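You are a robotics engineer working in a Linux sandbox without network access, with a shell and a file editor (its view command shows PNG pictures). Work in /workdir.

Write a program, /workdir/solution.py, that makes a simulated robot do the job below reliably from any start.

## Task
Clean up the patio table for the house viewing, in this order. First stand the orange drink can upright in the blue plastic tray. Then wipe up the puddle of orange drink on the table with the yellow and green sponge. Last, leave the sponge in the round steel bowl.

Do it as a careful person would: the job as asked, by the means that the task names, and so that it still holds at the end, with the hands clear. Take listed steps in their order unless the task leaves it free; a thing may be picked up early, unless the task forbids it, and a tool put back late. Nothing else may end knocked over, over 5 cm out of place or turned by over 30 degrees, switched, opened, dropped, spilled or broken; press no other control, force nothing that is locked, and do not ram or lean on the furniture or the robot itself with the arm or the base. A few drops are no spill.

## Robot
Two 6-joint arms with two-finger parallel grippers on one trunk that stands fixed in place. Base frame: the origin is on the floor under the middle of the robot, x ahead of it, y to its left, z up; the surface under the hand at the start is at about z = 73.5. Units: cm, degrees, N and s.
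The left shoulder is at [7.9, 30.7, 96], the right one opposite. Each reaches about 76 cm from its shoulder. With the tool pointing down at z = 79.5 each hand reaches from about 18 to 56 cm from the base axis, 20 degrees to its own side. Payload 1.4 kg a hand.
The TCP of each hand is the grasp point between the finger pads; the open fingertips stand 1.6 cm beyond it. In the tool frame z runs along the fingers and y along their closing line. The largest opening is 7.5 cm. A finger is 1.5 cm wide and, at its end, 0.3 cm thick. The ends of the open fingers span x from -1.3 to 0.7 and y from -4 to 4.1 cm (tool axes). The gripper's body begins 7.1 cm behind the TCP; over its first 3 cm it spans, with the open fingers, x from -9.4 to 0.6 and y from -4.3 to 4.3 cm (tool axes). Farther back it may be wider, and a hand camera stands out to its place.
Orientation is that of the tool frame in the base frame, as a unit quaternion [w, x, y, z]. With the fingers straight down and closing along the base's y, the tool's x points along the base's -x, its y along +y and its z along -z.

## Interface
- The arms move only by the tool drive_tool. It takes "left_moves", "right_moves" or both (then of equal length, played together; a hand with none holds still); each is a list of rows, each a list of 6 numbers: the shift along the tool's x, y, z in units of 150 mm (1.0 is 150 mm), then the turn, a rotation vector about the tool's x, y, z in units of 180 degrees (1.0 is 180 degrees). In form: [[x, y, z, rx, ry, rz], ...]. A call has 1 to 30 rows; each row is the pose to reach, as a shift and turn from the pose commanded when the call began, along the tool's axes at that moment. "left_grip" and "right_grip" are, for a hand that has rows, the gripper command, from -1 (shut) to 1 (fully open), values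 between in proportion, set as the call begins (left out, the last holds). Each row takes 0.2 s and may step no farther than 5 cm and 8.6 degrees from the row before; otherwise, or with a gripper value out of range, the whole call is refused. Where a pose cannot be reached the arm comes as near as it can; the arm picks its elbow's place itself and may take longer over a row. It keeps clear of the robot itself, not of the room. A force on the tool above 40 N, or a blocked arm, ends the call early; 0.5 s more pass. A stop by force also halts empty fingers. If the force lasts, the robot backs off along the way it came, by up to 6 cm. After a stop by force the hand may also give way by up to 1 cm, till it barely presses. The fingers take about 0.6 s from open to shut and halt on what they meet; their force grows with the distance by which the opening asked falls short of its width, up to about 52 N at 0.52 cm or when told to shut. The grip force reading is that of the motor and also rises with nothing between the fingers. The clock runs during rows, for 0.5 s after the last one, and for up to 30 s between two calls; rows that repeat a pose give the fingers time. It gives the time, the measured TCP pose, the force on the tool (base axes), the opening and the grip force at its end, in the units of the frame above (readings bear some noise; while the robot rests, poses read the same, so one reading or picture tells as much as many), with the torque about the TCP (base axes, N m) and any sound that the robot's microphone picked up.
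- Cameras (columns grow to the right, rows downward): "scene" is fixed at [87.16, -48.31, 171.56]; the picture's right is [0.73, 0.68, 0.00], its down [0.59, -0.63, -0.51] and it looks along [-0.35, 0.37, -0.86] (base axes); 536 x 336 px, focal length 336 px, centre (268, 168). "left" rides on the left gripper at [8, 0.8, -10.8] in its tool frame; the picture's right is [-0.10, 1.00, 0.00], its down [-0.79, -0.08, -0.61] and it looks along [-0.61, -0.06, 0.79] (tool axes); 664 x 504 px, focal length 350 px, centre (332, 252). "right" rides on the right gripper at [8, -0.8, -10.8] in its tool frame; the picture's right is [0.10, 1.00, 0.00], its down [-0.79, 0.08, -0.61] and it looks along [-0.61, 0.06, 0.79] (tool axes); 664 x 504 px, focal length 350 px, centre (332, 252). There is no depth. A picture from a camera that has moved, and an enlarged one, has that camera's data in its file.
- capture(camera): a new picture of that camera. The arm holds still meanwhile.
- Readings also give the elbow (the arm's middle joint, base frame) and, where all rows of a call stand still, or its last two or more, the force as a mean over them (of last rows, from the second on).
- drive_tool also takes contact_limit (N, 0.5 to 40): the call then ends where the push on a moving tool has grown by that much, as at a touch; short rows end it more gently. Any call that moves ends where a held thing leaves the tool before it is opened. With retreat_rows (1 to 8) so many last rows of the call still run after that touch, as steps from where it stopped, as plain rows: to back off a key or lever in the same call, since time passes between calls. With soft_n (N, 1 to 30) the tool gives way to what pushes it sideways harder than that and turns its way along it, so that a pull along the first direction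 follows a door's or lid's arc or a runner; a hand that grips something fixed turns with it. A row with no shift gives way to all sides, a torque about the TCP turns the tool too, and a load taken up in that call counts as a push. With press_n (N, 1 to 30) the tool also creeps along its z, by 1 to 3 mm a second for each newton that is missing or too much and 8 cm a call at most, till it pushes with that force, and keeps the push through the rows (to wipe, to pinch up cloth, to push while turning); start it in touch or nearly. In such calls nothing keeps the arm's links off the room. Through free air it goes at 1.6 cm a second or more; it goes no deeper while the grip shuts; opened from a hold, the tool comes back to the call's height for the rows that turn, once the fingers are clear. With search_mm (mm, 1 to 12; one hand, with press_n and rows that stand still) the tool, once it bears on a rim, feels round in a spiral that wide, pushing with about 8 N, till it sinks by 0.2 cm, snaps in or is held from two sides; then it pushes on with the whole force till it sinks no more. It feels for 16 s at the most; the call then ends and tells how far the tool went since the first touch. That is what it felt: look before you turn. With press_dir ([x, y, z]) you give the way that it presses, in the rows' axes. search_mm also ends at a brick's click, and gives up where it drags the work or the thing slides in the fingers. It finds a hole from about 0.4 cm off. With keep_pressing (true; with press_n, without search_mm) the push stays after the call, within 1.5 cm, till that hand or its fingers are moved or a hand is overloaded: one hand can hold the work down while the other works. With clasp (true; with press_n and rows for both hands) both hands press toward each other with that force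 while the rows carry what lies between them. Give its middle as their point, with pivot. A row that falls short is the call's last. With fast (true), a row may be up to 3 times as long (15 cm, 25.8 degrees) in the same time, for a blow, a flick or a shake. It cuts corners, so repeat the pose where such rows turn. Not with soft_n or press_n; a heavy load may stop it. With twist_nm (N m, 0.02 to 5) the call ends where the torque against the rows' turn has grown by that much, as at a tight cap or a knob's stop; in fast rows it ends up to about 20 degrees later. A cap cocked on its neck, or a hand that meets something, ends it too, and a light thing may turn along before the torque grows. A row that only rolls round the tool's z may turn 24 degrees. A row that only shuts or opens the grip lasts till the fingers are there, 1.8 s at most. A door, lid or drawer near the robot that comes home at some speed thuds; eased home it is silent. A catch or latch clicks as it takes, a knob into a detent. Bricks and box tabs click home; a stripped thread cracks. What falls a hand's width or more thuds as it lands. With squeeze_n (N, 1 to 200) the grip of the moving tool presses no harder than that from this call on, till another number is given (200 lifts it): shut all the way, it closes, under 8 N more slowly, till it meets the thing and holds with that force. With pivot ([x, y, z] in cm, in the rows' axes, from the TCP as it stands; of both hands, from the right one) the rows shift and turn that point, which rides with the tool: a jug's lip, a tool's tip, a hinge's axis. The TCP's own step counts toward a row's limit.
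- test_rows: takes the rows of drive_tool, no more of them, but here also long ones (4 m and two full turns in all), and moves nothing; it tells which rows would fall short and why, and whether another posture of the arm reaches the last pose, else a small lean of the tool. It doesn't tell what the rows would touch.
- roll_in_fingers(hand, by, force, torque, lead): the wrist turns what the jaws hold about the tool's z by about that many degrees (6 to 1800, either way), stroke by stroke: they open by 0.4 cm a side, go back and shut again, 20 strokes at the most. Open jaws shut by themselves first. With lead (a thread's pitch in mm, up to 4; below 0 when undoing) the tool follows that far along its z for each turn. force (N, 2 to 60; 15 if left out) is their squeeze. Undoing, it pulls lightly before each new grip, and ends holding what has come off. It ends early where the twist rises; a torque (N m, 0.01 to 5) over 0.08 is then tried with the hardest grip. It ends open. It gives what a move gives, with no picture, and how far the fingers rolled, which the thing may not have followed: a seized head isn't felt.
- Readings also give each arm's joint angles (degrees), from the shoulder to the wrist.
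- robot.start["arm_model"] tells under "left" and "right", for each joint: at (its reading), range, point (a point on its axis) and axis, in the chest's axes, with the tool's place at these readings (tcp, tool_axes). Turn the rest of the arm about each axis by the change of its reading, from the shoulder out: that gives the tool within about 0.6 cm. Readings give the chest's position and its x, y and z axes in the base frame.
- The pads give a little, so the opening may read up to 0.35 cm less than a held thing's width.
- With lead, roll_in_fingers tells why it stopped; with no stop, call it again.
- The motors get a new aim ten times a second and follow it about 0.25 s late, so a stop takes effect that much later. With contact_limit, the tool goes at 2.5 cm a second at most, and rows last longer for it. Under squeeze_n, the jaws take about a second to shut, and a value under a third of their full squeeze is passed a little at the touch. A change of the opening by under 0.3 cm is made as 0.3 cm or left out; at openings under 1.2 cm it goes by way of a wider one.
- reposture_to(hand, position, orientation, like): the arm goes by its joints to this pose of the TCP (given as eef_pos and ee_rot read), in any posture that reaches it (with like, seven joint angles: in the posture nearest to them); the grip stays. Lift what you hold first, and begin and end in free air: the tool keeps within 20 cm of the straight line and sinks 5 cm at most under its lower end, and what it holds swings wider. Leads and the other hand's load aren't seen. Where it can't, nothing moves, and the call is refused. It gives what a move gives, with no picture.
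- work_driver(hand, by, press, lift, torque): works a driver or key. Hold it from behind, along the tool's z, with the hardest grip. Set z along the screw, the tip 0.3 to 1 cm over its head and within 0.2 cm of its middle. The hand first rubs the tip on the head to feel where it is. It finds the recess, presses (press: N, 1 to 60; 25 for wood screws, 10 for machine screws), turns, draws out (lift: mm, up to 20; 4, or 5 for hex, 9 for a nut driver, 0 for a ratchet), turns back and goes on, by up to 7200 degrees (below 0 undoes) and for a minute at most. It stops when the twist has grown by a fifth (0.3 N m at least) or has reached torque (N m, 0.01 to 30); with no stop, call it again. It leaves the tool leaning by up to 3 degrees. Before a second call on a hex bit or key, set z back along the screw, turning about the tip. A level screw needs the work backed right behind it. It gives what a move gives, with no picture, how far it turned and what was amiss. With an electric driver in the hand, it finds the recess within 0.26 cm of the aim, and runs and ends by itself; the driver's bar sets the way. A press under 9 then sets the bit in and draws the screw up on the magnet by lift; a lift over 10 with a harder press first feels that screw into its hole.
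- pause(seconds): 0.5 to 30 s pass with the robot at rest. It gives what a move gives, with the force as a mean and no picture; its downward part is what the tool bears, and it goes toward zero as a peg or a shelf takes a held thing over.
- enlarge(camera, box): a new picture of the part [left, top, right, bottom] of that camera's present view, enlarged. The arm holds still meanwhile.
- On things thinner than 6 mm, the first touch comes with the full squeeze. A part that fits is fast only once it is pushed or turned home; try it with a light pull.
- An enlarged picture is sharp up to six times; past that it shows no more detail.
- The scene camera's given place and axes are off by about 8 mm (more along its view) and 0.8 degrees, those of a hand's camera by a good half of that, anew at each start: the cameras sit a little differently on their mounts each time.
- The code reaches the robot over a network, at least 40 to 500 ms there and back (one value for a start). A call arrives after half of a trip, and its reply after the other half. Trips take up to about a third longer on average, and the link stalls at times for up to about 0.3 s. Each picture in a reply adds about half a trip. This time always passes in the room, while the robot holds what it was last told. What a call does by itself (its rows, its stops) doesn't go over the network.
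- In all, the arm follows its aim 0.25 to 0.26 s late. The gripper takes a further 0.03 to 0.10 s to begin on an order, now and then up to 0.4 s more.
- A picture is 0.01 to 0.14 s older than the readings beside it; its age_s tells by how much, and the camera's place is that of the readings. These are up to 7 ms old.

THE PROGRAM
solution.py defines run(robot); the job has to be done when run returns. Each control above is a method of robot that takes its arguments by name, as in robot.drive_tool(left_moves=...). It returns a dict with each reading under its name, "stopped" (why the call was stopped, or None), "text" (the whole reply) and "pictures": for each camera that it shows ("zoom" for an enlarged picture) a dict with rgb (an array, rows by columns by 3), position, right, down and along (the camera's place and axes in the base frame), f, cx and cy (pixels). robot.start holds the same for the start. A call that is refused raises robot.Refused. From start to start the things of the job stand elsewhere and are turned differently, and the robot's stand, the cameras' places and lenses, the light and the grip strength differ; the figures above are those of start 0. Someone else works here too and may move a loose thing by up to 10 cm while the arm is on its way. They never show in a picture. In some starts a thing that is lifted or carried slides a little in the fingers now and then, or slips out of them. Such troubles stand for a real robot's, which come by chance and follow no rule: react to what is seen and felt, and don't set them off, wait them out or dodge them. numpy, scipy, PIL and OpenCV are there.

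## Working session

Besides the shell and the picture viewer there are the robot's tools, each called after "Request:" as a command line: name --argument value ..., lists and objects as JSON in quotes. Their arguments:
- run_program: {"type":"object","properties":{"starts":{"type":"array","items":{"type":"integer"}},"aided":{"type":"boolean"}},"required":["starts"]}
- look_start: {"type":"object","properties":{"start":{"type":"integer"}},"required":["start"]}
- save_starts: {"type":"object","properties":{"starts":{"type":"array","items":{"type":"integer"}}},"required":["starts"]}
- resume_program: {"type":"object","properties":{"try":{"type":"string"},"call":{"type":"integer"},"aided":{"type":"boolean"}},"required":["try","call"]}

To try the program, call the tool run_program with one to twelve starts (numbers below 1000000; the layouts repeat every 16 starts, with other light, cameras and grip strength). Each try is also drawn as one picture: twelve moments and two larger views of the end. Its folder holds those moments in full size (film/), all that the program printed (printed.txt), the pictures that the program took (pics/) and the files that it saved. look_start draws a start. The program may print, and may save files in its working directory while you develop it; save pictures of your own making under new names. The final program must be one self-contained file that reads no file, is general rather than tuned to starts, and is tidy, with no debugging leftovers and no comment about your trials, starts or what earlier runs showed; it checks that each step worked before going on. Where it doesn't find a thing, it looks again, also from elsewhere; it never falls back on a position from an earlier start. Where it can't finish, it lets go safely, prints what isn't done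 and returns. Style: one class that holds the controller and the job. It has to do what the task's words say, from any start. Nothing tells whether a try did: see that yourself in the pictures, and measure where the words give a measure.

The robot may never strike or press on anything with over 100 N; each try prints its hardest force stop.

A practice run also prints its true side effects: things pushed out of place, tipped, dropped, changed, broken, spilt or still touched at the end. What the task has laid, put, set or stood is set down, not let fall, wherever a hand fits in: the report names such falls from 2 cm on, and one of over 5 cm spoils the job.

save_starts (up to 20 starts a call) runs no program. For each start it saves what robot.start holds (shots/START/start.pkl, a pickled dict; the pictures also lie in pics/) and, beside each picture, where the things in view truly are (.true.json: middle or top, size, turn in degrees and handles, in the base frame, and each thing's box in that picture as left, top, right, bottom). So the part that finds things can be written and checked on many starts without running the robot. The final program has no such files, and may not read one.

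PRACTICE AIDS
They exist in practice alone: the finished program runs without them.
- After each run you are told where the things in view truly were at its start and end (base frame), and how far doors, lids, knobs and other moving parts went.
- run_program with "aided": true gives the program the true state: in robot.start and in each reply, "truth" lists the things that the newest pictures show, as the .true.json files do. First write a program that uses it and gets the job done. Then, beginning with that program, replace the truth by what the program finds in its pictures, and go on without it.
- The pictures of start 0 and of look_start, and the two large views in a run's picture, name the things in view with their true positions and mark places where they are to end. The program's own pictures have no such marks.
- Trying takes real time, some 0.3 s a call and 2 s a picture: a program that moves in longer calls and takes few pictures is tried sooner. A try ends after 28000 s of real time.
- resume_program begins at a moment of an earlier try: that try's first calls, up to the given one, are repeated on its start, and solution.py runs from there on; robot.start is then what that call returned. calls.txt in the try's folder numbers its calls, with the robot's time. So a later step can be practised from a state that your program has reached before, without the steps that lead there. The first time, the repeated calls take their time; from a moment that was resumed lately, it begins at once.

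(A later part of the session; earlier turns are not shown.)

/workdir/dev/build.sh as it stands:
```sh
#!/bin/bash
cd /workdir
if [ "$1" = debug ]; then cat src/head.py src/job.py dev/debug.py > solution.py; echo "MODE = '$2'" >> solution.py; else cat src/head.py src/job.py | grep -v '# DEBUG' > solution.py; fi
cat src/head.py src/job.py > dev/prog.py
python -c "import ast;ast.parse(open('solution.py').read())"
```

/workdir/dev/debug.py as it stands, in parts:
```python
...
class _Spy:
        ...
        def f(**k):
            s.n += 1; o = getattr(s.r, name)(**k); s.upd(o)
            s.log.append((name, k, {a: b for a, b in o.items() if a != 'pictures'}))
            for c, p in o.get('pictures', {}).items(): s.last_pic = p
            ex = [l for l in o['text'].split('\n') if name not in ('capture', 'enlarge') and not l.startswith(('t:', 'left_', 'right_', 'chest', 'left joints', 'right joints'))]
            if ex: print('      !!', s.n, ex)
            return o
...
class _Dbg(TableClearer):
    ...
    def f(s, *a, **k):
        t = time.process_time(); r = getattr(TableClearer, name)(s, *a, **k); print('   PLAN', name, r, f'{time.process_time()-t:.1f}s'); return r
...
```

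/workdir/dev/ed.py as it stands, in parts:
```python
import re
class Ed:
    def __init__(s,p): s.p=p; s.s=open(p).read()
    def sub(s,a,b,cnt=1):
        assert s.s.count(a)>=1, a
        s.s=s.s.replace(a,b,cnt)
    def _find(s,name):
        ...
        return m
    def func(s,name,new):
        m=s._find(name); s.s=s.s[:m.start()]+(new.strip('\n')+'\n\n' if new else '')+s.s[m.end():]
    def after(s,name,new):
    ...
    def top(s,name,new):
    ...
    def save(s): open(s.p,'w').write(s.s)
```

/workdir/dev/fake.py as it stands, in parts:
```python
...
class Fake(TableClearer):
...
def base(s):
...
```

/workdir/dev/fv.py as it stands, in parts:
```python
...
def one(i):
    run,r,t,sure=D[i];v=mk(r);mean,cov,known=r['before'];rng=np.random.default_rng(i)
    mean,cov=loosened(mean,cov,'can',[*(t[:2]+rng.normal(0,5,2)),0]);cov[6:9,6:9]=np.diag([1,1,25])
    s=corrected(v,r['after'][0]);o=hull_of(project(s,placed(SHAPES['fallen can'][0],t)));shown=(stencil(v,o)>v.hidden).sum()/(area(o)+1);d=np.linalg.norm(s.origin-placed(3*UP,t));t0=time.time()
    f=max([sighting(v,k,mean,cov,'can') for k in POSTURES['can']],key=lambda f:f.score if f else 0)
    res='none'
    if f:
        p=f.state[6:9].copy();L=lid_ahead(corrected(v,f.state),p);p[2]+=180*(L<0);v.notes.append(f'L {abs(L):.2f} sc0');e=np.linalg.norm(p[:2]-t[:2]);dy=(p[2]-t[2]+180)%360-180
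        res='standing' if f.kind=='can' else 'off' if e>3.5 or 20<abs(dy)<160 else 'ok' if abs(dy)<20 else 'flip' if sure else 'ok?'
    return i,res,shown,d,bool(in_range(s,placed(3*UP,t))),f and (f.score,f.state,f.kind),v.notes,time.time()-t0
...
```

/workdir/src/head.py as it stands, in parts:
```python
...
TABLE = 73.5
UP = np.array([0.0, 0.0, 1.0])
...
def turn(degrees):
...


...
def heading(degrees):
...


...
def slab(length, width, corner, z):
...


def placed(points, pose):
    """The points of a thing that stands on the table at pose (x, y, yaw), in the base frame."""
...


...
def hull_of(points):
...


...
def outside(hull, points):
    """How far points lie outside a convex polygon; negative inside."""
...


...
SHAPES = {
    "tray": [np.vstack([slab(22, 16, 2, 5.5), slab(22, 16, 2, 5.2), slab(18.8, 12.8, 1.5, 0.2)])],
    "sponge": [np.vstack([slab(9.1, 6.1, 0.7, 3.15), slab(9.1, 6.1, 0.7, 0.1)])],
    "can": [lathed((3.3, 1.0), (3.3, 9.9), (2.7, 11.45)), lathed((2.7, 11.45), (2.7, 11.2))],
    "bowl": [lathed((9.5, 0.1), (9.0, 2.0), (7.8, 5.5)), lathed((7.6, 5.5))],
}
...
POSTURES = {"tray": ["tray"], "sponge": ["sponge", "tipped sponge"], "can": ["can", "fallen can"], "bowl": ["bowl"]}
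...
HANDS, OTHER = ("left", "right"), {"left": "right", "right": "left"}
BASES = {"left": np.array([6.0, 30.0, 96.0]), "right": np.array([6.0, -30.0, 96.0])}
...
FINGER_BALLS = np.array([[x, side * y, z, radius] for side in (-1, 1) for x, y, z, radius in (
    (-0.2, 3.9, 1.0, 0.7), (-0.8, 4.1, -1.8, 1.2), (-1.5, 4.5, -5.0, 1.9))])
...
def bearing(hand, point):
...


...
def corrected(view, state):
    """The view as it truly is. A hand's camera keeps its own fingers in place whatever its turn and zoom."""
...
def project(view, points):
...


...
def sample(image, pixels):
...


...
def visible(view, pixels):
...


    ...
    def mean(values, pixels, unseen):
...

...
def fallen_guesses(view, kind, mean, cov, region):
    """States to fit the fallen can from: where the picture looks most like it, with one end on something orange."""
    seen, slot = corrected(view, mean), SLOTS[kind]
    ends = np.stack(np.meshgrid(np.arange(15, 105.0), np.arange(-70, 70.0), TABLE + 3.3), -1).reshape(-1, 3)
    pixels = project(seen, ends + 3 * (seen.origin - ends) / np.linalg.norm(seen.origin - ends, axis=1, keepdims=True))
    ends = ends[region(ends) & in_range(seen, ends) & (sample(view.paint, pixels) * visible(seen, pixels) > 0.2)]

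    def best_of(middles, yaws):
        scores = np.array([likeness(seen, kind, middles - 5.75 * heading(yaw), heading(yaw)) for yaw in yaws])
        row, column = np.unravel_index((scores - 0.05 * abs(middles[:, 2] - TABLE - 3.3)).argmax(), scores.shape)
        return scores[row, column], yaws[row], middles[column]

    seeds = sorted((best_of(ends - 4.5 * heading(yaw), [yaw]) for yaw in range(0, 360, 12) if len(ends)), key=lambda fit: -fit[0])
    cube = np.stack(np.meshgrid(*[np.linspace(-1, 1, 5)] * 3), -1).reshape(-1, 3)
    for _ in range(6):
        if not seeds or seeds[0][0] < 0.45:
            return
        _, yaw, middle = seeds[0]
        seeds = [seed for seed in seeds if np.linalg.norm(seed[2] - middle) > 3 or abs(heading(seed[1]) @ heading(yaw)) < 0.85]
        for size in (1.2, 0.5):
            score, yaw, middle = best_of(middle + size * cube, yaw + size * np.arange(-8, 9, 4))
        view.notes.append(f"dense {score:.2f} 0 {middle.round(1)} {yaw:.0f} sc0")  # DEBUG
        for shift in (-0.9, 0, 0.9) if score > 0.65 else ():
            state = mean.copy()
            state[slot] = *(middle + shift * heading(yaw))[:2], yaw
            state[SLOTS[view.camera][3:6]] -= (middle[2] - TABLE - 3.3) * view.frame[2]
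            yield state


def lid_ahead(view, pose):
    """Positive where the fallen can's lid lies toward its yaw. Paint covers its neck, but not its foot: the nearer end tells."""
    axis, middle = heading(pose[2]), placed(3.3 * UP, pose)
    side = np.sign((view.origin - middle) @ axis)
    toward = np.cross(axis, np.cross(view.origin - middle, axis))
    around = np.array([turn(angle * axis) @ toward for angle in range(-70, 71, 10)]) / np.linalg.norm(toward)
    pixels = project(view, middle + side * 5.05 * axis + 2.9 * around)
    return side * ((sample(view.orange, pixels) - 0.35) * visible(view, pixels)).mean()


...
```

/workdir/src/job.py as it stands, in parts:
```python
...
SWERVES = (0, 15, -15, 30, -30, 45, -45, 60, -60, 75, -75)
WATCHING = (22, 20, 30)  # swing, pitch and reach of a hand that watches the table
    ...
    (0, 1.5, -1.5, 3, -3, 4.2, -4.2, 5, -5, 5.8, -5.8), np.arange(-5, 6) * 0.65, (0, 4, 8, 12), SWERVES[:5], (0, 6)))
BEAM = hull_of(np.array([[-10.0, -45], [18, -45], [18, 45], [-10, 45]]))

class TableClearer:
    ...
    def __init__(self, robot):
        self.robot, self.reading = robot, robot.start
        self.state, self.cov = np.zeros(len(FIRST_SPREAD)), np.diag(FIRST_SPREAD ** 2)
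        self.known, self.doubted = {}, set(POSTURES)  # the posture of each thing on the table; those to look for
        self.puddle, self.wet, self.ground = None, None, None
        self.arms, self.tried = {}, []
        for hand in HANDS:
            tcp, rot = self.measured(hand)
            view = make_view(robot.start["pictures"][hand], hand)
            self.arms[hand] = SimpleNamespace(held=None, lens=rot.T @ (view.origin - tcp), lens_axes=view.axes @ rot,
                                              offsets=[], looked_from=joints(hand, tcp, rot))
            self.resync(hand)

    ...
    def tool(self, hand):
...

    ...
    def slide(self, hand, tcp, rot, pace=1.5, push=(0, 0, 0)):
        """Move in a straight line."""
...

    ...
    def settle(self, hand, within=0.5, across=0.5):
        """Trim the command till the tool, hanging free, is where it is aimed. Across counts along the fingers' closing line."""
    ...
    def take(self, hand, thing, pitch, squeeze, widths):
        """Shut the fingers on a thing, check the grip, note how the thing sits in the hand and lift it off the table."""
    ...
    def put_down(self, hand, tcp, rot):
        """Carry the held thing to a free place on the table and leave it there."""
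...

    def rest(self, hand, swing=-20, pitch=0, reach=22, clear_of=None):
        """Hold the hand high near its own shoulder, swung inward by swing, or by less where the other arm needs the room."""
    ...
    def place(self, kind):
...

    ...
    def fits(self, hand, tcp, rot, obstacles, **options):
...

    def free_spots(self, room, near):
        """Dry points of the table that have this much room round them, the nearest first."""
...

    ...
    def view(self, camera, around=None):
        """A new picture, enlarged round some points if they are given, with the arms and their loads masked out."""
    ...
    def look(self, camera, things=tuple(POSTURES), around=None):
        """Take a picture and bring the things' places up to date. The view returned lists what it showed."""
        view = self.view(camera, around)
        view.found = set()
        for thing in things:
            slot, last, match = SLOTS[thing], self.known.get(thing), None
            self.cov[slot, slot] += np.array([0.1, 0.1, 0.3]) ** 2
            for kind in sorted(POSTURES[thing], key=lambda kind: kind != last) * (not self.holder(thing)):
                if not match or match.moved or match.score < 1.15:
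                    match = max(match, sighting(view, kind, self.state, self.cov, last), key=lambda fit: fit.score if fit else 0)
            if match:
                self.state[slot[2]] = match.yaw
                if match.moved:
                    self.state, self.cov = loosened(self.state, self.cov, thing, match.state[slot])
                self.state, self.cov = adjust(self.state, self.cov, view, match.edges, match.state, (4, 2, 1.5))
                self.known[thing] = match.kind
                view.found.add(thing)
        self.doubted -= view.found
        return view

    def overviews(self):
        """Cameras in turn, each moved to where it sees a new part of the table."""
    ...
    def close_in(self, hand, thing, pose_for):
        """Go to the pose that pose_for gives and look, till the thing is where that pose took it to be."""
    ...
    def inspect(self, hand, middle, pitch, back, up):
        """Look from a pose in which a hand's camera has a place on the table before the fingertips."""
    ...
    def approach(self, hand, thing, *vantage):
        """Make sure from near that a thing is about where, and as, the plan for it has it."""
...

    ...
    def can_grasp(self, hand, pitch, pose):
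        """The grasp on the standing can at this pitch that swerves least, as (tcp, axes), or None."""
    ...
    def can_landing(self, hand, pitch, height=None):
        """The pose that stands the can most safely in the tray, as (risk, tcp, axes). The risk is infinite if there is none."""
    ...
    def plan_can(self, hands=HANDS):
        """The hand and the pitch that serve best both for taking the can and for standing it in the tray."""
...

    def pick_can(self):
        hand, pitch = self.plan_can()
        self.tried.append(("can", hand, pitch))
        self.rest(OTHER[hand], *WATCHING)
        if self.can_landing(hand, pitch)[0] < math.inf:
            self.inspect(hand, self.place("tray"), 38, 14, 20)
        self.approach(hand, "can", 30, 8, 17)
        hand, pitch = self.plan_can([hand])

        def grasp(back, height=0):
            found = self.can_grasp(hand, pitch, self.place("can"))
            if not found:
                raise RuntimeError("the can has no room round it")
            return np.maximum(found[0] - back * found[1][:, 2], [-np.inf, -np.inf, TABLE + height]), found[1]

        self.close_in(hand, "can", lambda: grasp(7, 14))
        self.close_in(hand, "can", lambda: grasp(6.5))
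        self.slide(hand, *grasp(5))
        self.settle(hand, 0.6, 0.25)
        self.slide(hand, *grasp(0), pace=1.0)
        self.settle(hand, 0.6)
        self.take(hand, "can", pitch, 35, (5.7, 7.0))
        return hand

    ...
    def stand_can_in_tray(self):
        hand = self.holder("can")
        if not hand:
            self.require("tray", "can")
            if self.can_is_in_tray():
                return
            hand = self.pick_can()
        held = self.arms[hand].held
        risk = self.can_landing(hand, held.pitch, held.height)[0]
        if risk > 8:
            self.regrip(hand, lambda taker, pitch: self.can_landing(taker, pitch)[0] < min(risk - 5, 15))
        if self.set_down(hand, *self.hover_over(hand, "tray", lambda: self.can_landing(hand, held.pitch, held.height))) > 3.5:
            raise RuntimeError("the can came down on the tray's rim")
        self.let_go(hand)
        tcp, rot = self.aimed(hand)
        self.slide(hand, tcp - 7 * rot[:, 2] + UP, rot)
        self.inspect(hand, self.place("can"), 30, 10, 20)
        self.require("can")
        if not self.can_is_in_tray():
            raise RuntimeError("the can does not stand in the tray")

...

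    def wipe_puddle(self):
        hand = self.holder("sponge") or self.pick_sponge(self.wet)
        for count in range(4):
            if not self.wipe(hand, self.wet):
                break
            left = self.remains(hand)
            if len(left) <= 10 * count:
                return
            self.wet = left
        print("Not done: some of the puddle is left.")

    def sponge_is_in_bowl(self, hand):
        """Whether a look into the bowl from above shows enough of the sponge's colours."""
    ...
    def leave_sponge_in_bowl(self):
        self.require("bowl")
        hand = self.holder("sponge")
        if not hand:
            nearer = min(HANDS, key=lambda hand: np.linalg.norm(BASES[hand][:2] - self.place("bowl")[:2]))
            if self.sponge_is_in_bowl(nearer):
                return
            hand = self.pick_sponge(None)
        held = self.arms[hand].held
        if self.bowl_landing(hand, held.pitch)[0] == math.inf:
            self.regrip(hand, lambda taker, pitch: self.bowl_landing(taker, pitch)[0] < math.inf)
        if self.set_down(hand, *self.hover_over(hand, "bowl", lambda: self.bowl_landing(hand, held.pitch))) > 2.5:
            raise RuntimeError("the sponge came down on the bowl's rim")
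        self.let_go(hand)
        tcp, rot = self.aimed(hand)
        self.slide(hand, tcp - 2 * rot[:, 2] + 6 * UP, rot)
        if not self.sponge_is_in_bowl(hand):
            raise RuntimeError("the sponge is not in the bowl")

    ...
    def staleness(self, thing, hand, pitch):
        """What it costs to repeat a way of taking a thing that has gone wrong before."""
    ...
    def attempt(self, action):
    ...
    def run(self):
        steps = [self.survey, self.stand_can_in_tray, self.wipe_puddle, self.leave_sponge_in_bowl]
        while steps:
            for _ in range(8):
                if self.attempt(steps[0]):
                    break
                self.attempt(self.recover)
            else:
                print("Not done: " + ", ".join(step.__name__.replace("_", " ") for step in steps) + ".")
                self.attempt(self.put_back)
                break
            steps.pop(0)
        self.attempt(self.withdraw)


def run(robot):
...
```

```bash
cd /workdir/dev; python - <<'E'
from ed import Ed
h=Ed('../src/head.py')
h.top('lid_ahead','''
def lid_vote(view, pose):
    """A vector toward the fallen can's lid, longer for a nearer view. Paint covers its neck, but not its foot: the nearer end tells."""
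    middle = placed(3.3 * UP, pose)
    eye = view.origin - middle
    end = heading(pose[2]) * np.sign(eye @ heading(pose[2]))
    toward = eye - (eye @ end) * end
    around = np.array([turn(angle * end) @ toward for angle in range(-70, 71, 10)]) / np.linalg.norm(toward)
    pixels = project(view, middle + 5.05 * end + 2.9 * around)
    return end * ((sample(view.orange, pixels) - 0.35) * visible(view, pixels)).mean() / max(25, np.linalg.norm(eye)) ** 2
''')
h.sub('''    seeds = sorted((best_of(ends - 4.5 * heading(yaw), [yaw]) for yaw in range(0, 360, 12) if len(ends)), key=lambda fit: -fit[0])
''','''    seeds = sorted((best_of(ends - 4.5 * heading(yaw), [yaw]) for yaw in range(0, 360, 12) if len(ends)), key=lambda fit: -fit[0])
    if seeds:
        seeds.insert(0, (1, mean[slot][2], placed(3.3 * UP, mean[slot])))
''')
h.save()
e=Ed('fv.py'); e.sub("L=lid_ahead(corrected(v,f.state),p)","L=lid_vote(corrected(v,f.state),p)@heading(p[2])*max(25,d)**2"); e.save()
j=Ed('../src/job.py')
j.sub('''BEAM = hull_of''','''# Holds on the fallen can, the best first: (lean of the fingers toward its foot, side of the camera).
HOLDS = list(itertools.product((45, 35, 55, 25, 10, -5, -20, -35, -50), (1, -1)))
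BEAM = hull_of''')
j.sub('''        self.puddle, self.wet, self.ground = None, None, None
''','''        self.postures, self.lid = dict(POSTURES), np.zeros(3)  # the postures to reckon with; the way a fallen can's lid points
        self.puddle, self.wet, self.ground = None, None, None
''')
j.sub('''for kind in sorted(POSTURES[thing], key''','''for kind in sorted(self.postures[thing], key''')
j.sub('''                view.found.add(thing)
''','''                view.found.add(thing)
            if match and match.kind == "fallen can":
                self.lid = self.lid * (not match.moved) + (match.score - 0.85) * lid_vote(corrected(view, self.state), self.state[slot])
                self.state[slot[2]] += 180 * (self.lid @ heading(self.state[slot[2]]) < 0)
''')
j.func('pick_can','''
    def seize_can(self, hand, pitch, find):
        """Close in on the grasp that find gives, from above first, and take the can."""
        def grasp(back, height=0):
            found = find()
            if not found:
                raise RuntimeError("the can has no room round it")
            return np.maximum(found[0] - back * found[1][:, 2], [-np.inf, -np.inf, TABLE + height]), found[1]

        self.close_in(hand, "can", lambda: grasp(7, 14))
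        self.close_in(hand, "can", lambda: grasp(6.5))
        self.slide(hand, *grasp(5))
        self.settle(hand, 0.6, 0.25)
        self.slide(hand, *grasp(0), pace=1.0)
        self.settle(hand, 0.6)
        self.take(hand, "can", pitch, 35, (5.7, 7.0))
        return hand

    def pick_can(self):
        hand, pitch = self.plan_can()
        self.tried.append(("can", hand, pitch))
        self.rest(OTHER[hand], *WATCHING)
        if self.can_landing(hand, pitch)[0] < math.inf:
            self.inspect(hand, self.place("tray"), 38, 14, 20)
        self.approach(hand, "can", 30, 8, 17)
        hand, pitch = self.plan_can([hand])
        return self.seize_can(hand, pitch, lambda: self.can_grasp(hand, pitch, self.place("can")))

    def can_hold(self, hand, hold, kind, pose):
        """One of the holds on the can as it stands or lies at a pose, as (tcp, axes), or None."""
        lean, obstacles = math.radians(hold[0]), self.obstacles(but=["can"])
        if kind == "can":
            middle, axis = placed(5.75 * UP, pose), UP
            sides = [-heading(bearing(hand, pose) + 1.6 * swerve) for swerve in SWERVES]
        else:
            middle, axis = placed(3.3 * UP, pose), heading(pose[2])
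            sides = [turn(0.4 * swerve * axis) @ UP for swerve in SWERVES]
        for side in sides:
            along, across = -math.cos(lean) * side - math.sin(lean) * axis, hold[1] * np.cross(side, axis)
            tcp, rot = middle + axis + 0.4 * side, np.c_[np.cross(across, along), across, along]
            if (tcp[2] + FINGER_BALLS[:, :3] @ rot[2] - FINGER_BALLS[:, 3]).min() > TABLE + 0.4 and all(
                    self.fits(hand, tcp + shift, rot, obstacles, margin=0.4, fingers=not self.over_tray(pose))
                    for shift in (0, -6.5 * along, 4 * UP)):
                return tcp, rot
        return None

    def better_place(self, hand, hold, near):
        """Where this hold can stand the fallen can up, or else lay it for a better hold, as (posture, tcp, axes), or None."""
        for spot in self.free_spots(5.5, near) if hold[0] > 20 else ():
            found = self.can_hold(hand, hold, "can", spot)
            if found and any(self.can_grasp(taker, 45, spot) for taker in HANDS):
                return "can", *found
        for spot, yaw in itertools.product(self.free_spots(7.5, near)[:60:2], range(0, 360, 30)):
            pose = np.r_[spot[:2], yaw]
            found = self.can_hold(hand, hold, "fallen can", pose)
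            if found and any(all(self.can_hold(taker, better, "fallen can", pose + error) for error in ([2, 0, 15], [-2, 0, -15]))
                             for taker in HANDS for better in HOLDS[:4]):
                return "fallen can", *found
        return None

    def pick_fallen_can(self):
        self.approach(self.nearer_hand("can"), "can", 15, 6, 17)
        for hold, hand in sorted(itertools.product(HOLDS, HANDS), key=lambda way: self.staleness("can", way[1], way[0])):
            pose = self.place("can")
            if all(self.can_hold(hand, hold, "fallen can", pose + error) for error in ([0.7, 0, 5], [-0.7, 0, -5])) and self.better_place(hand, hold, pose):
                self.tried.append(("can", hand, hold))
                self.rest(OTHER[hand], *WATCHING)
                return self.seize_can(hand, hold, lambda: self.can_hold(hand, hold, "fallen can", self.place("can")))
        raise RuntimeError("the fallen can cannot be reached")

    def right_can(self, hand):
        """Put down the can that was picked up lying, upright if this hold allows it."""
        held = self.arms[hand].held
        kind, tcp, rot = self.better_place(hand, held.pitch, self.tool(hand)[0]) or (held.kind, *held.origin)
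        held.height = tcp[2] - TABLE
        self.put_down(hand, tcp, rot)
        self.known["can"] = kind
        raise RuntimeError("the fallen can has been put down for a better grip")
''')
j.sub('''            if self.can_is_in_tray():
                return
            hand = self.pick_can()
        held = self.arms[hand].held
''','''            if self.can_is_in_tray():
                return
            hand = self.pick_can() if self.known["can"] == "can" else self.pick_fallen_can()
        held = self.arms[hand].held
        if held.kind == "fallen can":
            self.right_can(hand)
''')
j.func('can_is_in_tray','''
    def over_tray(self, point):
        return outside(hull_of(placed(slab(18, 12, 1, 0), self.place("tray"))[:, :2]), point[:2]) < 0

    def can_is_in_tray(self):
        return self.known["can"] == "can" and self.over_tray(self.place("can"))
''')
j.sub('''    def wipe_puddle(self):
''','''    def wipe_puddle(self):
        self.postures["can"] = ["can"]
''')
j.sub('''            nearer = min(HANDS, key=lambda hand: np.linalg.norm(BASES[hand][:2] - self.place("bowl")[:2]))
            if self.sponge_is_in_bowl(nearer):''','''            if self.sponge_is_in_bowl(self.nearer_hand("bowl")):''')
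j.after('holder','''
    def nearer_hand(self, thing):
        return min(HANDS, key=lambda hand: np.linalg.norm(BASES[hand][:2] - self.place(thing)[:2]))
''')
j.sub("for _ in range(8):\n                if self.attempt(steps[0])","for _ in range(10):\n                if self.attempt(steps[0])")
j.save()
E
./build.sh debug; sed -n 70,200p fake.py
cat > fmc.py <<'E'
# kinematic dry run from fallen cans: fmc.py N
from fake import *
from collections import Counter
def case(a):
    s,i=a;rng=np.random.default_rng([s,i]);L,P=base(s);inside=i%4==0
    for _ in range(500):
        if inside:
            p=np.r_[placed(np.array([rng.uniform(-4,4),rng.uniform(-3,3),0]),L['tray'])[:2],rng.uniform(0,360)];b=placed(SHAPES['fallen can'][0],p)
            if outside(hull_of(placed(slab(20,14,1,0),L['tray'])[:,:2]),b[:,:2]).max()<0: break
        else:
            p=np.r_[L['can'][:2]+rng.uniform(0.1,.7)*(L['tray']-L['can'])[:2]+rng.normal(0,6,2),rng.uniform(0,360)];b=placed(SHAPES['fallen can'][0],p)
            if b[:,0].min()>27 and all(outside(hull_of(placed(SHAPES[o][0],L[o])[:,:2]),b[:,:2]).min()>-.3 for o in L if o!='can'): break
    L['can']=p;f=Fake(L,P,{},rng);f.post['can']='fallen can';f.check_seat=lambda h:0;f.view=lambda h:0;f.wipe_puddle=f.leave_sponge_in_bowl=lambda:0;out=io.StringIO();t=time.process_time()
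    lg=f.let_go
    def let_go(hand):
        h=f.arms[hand].held;t,r=f.tool(hand);lg(hand)
        if h and h.kind=='fallen can':
            q=t+h.points@r.T;ax=q[-36:].mean(0)-q[:36].mean(0);up=ax[2]>10;f.post['can']='can' if up else 'fallen can';f.T['can']=np.r_[q.mean(0)[:2],np.degrees(np.arctan2(ax[1],ax[0]))]
            if not up and abs(ax[2])>1 or abs(q[:,2].min()-TABLE)>.3: f.log.append(f'badpose {ax} {q[:,2].min()}')
            f.log.append('U' if up else 'L')
    f.let_go=let_go
    with contextlib.redirect_stdout(out): f.run()
    o=out.getvalue();r=min(np.hypot(*(p[:2]-c[:2])) for c in BASES.values());gap=outside(hull_of(placed(SHAPES['tray'][0],L['tray'])[:,:2]),b[:,:2]).min()
    return s,i,inside,'Not done' not in o,''.join(x for x in f.log if x in 'UL'),sorted({x for x in f.log if x not in 'UL'}),r,gap,time.process_time()-t,o.split('\n')[-3:-2]
if __name__=='__main__':
    with Pool(2) as p: R=p.map(case,[(s,i) for s in range(16) for i in range(int(sys.argv[1]))],1)
    for ins in (0,1):
        print('tray' if ins else 'table',Counter((r[3],r[4]) for r in R if r[2]==ins))
    print('fails',*[f'{r[0]}.{r[1]}:r{r[6]:.0f}g{r[7]:.0f}' for r in R if not r[3] and not r[2]])
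    print(Counter(' '.join(x.split()[:2])+' '+x.split('/')[-2] if '/' in x else x for r in R for x in r[5]).most_common(12)); print('time',np.percentile([r[8] for r in R],[50,90,100]))
E
time OMP_NUM_THREADS=1 python fmc.py 8
```

```text
        for k in ('can','sponge'):
            for _ in range(50):
                p=L[k]+heading(rng.uniform(0,360))*rng.uniform(5,10)+[0,0,rng.uniform(-20,20)]
                if ok(L,P,k,p): moves[k]=p;break
    desc=f"{s}.{i} "+' '.join(f'{k[:3]}{moves.get(k,L[k]).round().astype(int).tolist()}' for k in L).replace(', ',',')+f' pud{P.mean(0)[:2].round().astype(int).tolist()}'
    j=Fake(L,P,moves,rng);o=io.StringIO();t=time.time()
    try:
        with contextlib.redirect_stdout(o): j.run()
    except Exception: o.write('CRASH '+traceback.format_exc()[-400:])
    msgs=[l.split(': ',1)[-1] if not l.startswith('Not') else l for l in o.getvalue().split('\n') if l and 'has been moved' not in l]
    return desc,list(dict.fromkeys(msgs+j.log)),time.time()-t,j.calls
if __name__=='__main__':
    for s in range(16): base(s)
    A=[(s,i,sys.argv[2]) for s in range(16) for i in range(int(sys.argv[1]))] if len(sys.argv)<4 else [(*map(int,a.split('.')),sys.argv[2]) for a in sys.argv[3:]]
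    with Pool(2) as p: R=p.map(one,A,1)
    for d,m,t,c in R:
        if m: print(d,f'{t:.0f}s',' | '.join(m)[:330])
    print(len(R),'runs',sum(any(x.startswith(('Not','CRASH')) for x in m) for d,m,t,c in R),'failed')
table Counter({(True, 'U'): 56, (False, ''): 20, (True, 'LU'): 17, (False, 'LLLLLLLLLL'): 3})
tray Counter({(False, ''): 27, (True, 'LU'): 3, (True, 'U'): 2})
fails 0.1:r63g0 0.2:r63g17 1.1:r56g3 1.3:r60g6 1.6:r58g8 1.7:r62g1 2.5:r46g5 2.6:r44g2 3.6:r62g4 5.7:r48g1 6.1:r58g0 6.3:r56g1 8.3:r57g3 10.3:r57g1 11.1:r51g12 12.5:r59g2 14.1:r64g5 14.2:r69g1 14.3:r67g3 14.5:r64g3 14.6:r60g6 14.7:r65g7 15.1:r34g0
[('limit q4 recover', 28), ('limit q3 recover', 21), ('arms 12 recover', 8), ('limit q4 close_in', 8), ('arms 11 recover', 6), ('arms 10 recover', 3), ('arms 13 recover', 3), ('body run/attempt/recover/rest recover', 2), ('body run/attempt/recover/slide recover', 2), ('limit q3 close_in', 2), ('arms 13 put_down', 1), ('arms 7 recover', 1)]
time [1.3 2.2 9. ]
real	1m34.433s
user	3m5.620s
sys	0m1.186s
```

```bash
cd /workdir; ls; ls dev src; wc -l src/*.py; cat dev/build.sh
```

```text
dev
pics
runs
shots
solution.py
src
start0
dev:
base.py
baseline_025.py
build.sh
col.py
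debug.py
delta.py
ed.py
edges.py
err0.py
fake.py
fallen_data.py
fing.py
fing2.py
fing3.py
fmc.py
fp.py
fv.py
fv2.py
fv3.py
fv4.py
gfit.py
head_v1.py
head_v2.py
job_v1.py
job_v2.py
kin0.py
lag.py
land.py
lens.py
lens2.py
m.sh
mc.py
meanfinger.npy
mont.py
o.sh
plan.py
prog.py
rect.py
rel.py
rep.py
rv.py
seat.py
sh.py
show.py
tv.py
tv2.py
v1.py

src:
head.py
job.py
kin.py
vision.py
   618 src/head.py
   930 src/job.py
    45 src/kin.py
   361 src/vision.py
  1954 total
#!/bin/bash
cd /workdir
if [ "$1" = debug ]; then cat src/head.py src/job.py dev/debug.py > solution.py; echo "MODE = '$2'" >> solution.py; else cat src/head.py src/job.py | grep -v '# DEBUG' > solution.py; fi
cat src/head.py src/job.py > dev/prog.py
python -c "import ast;ast.parse(open('solution.py').read())"
```

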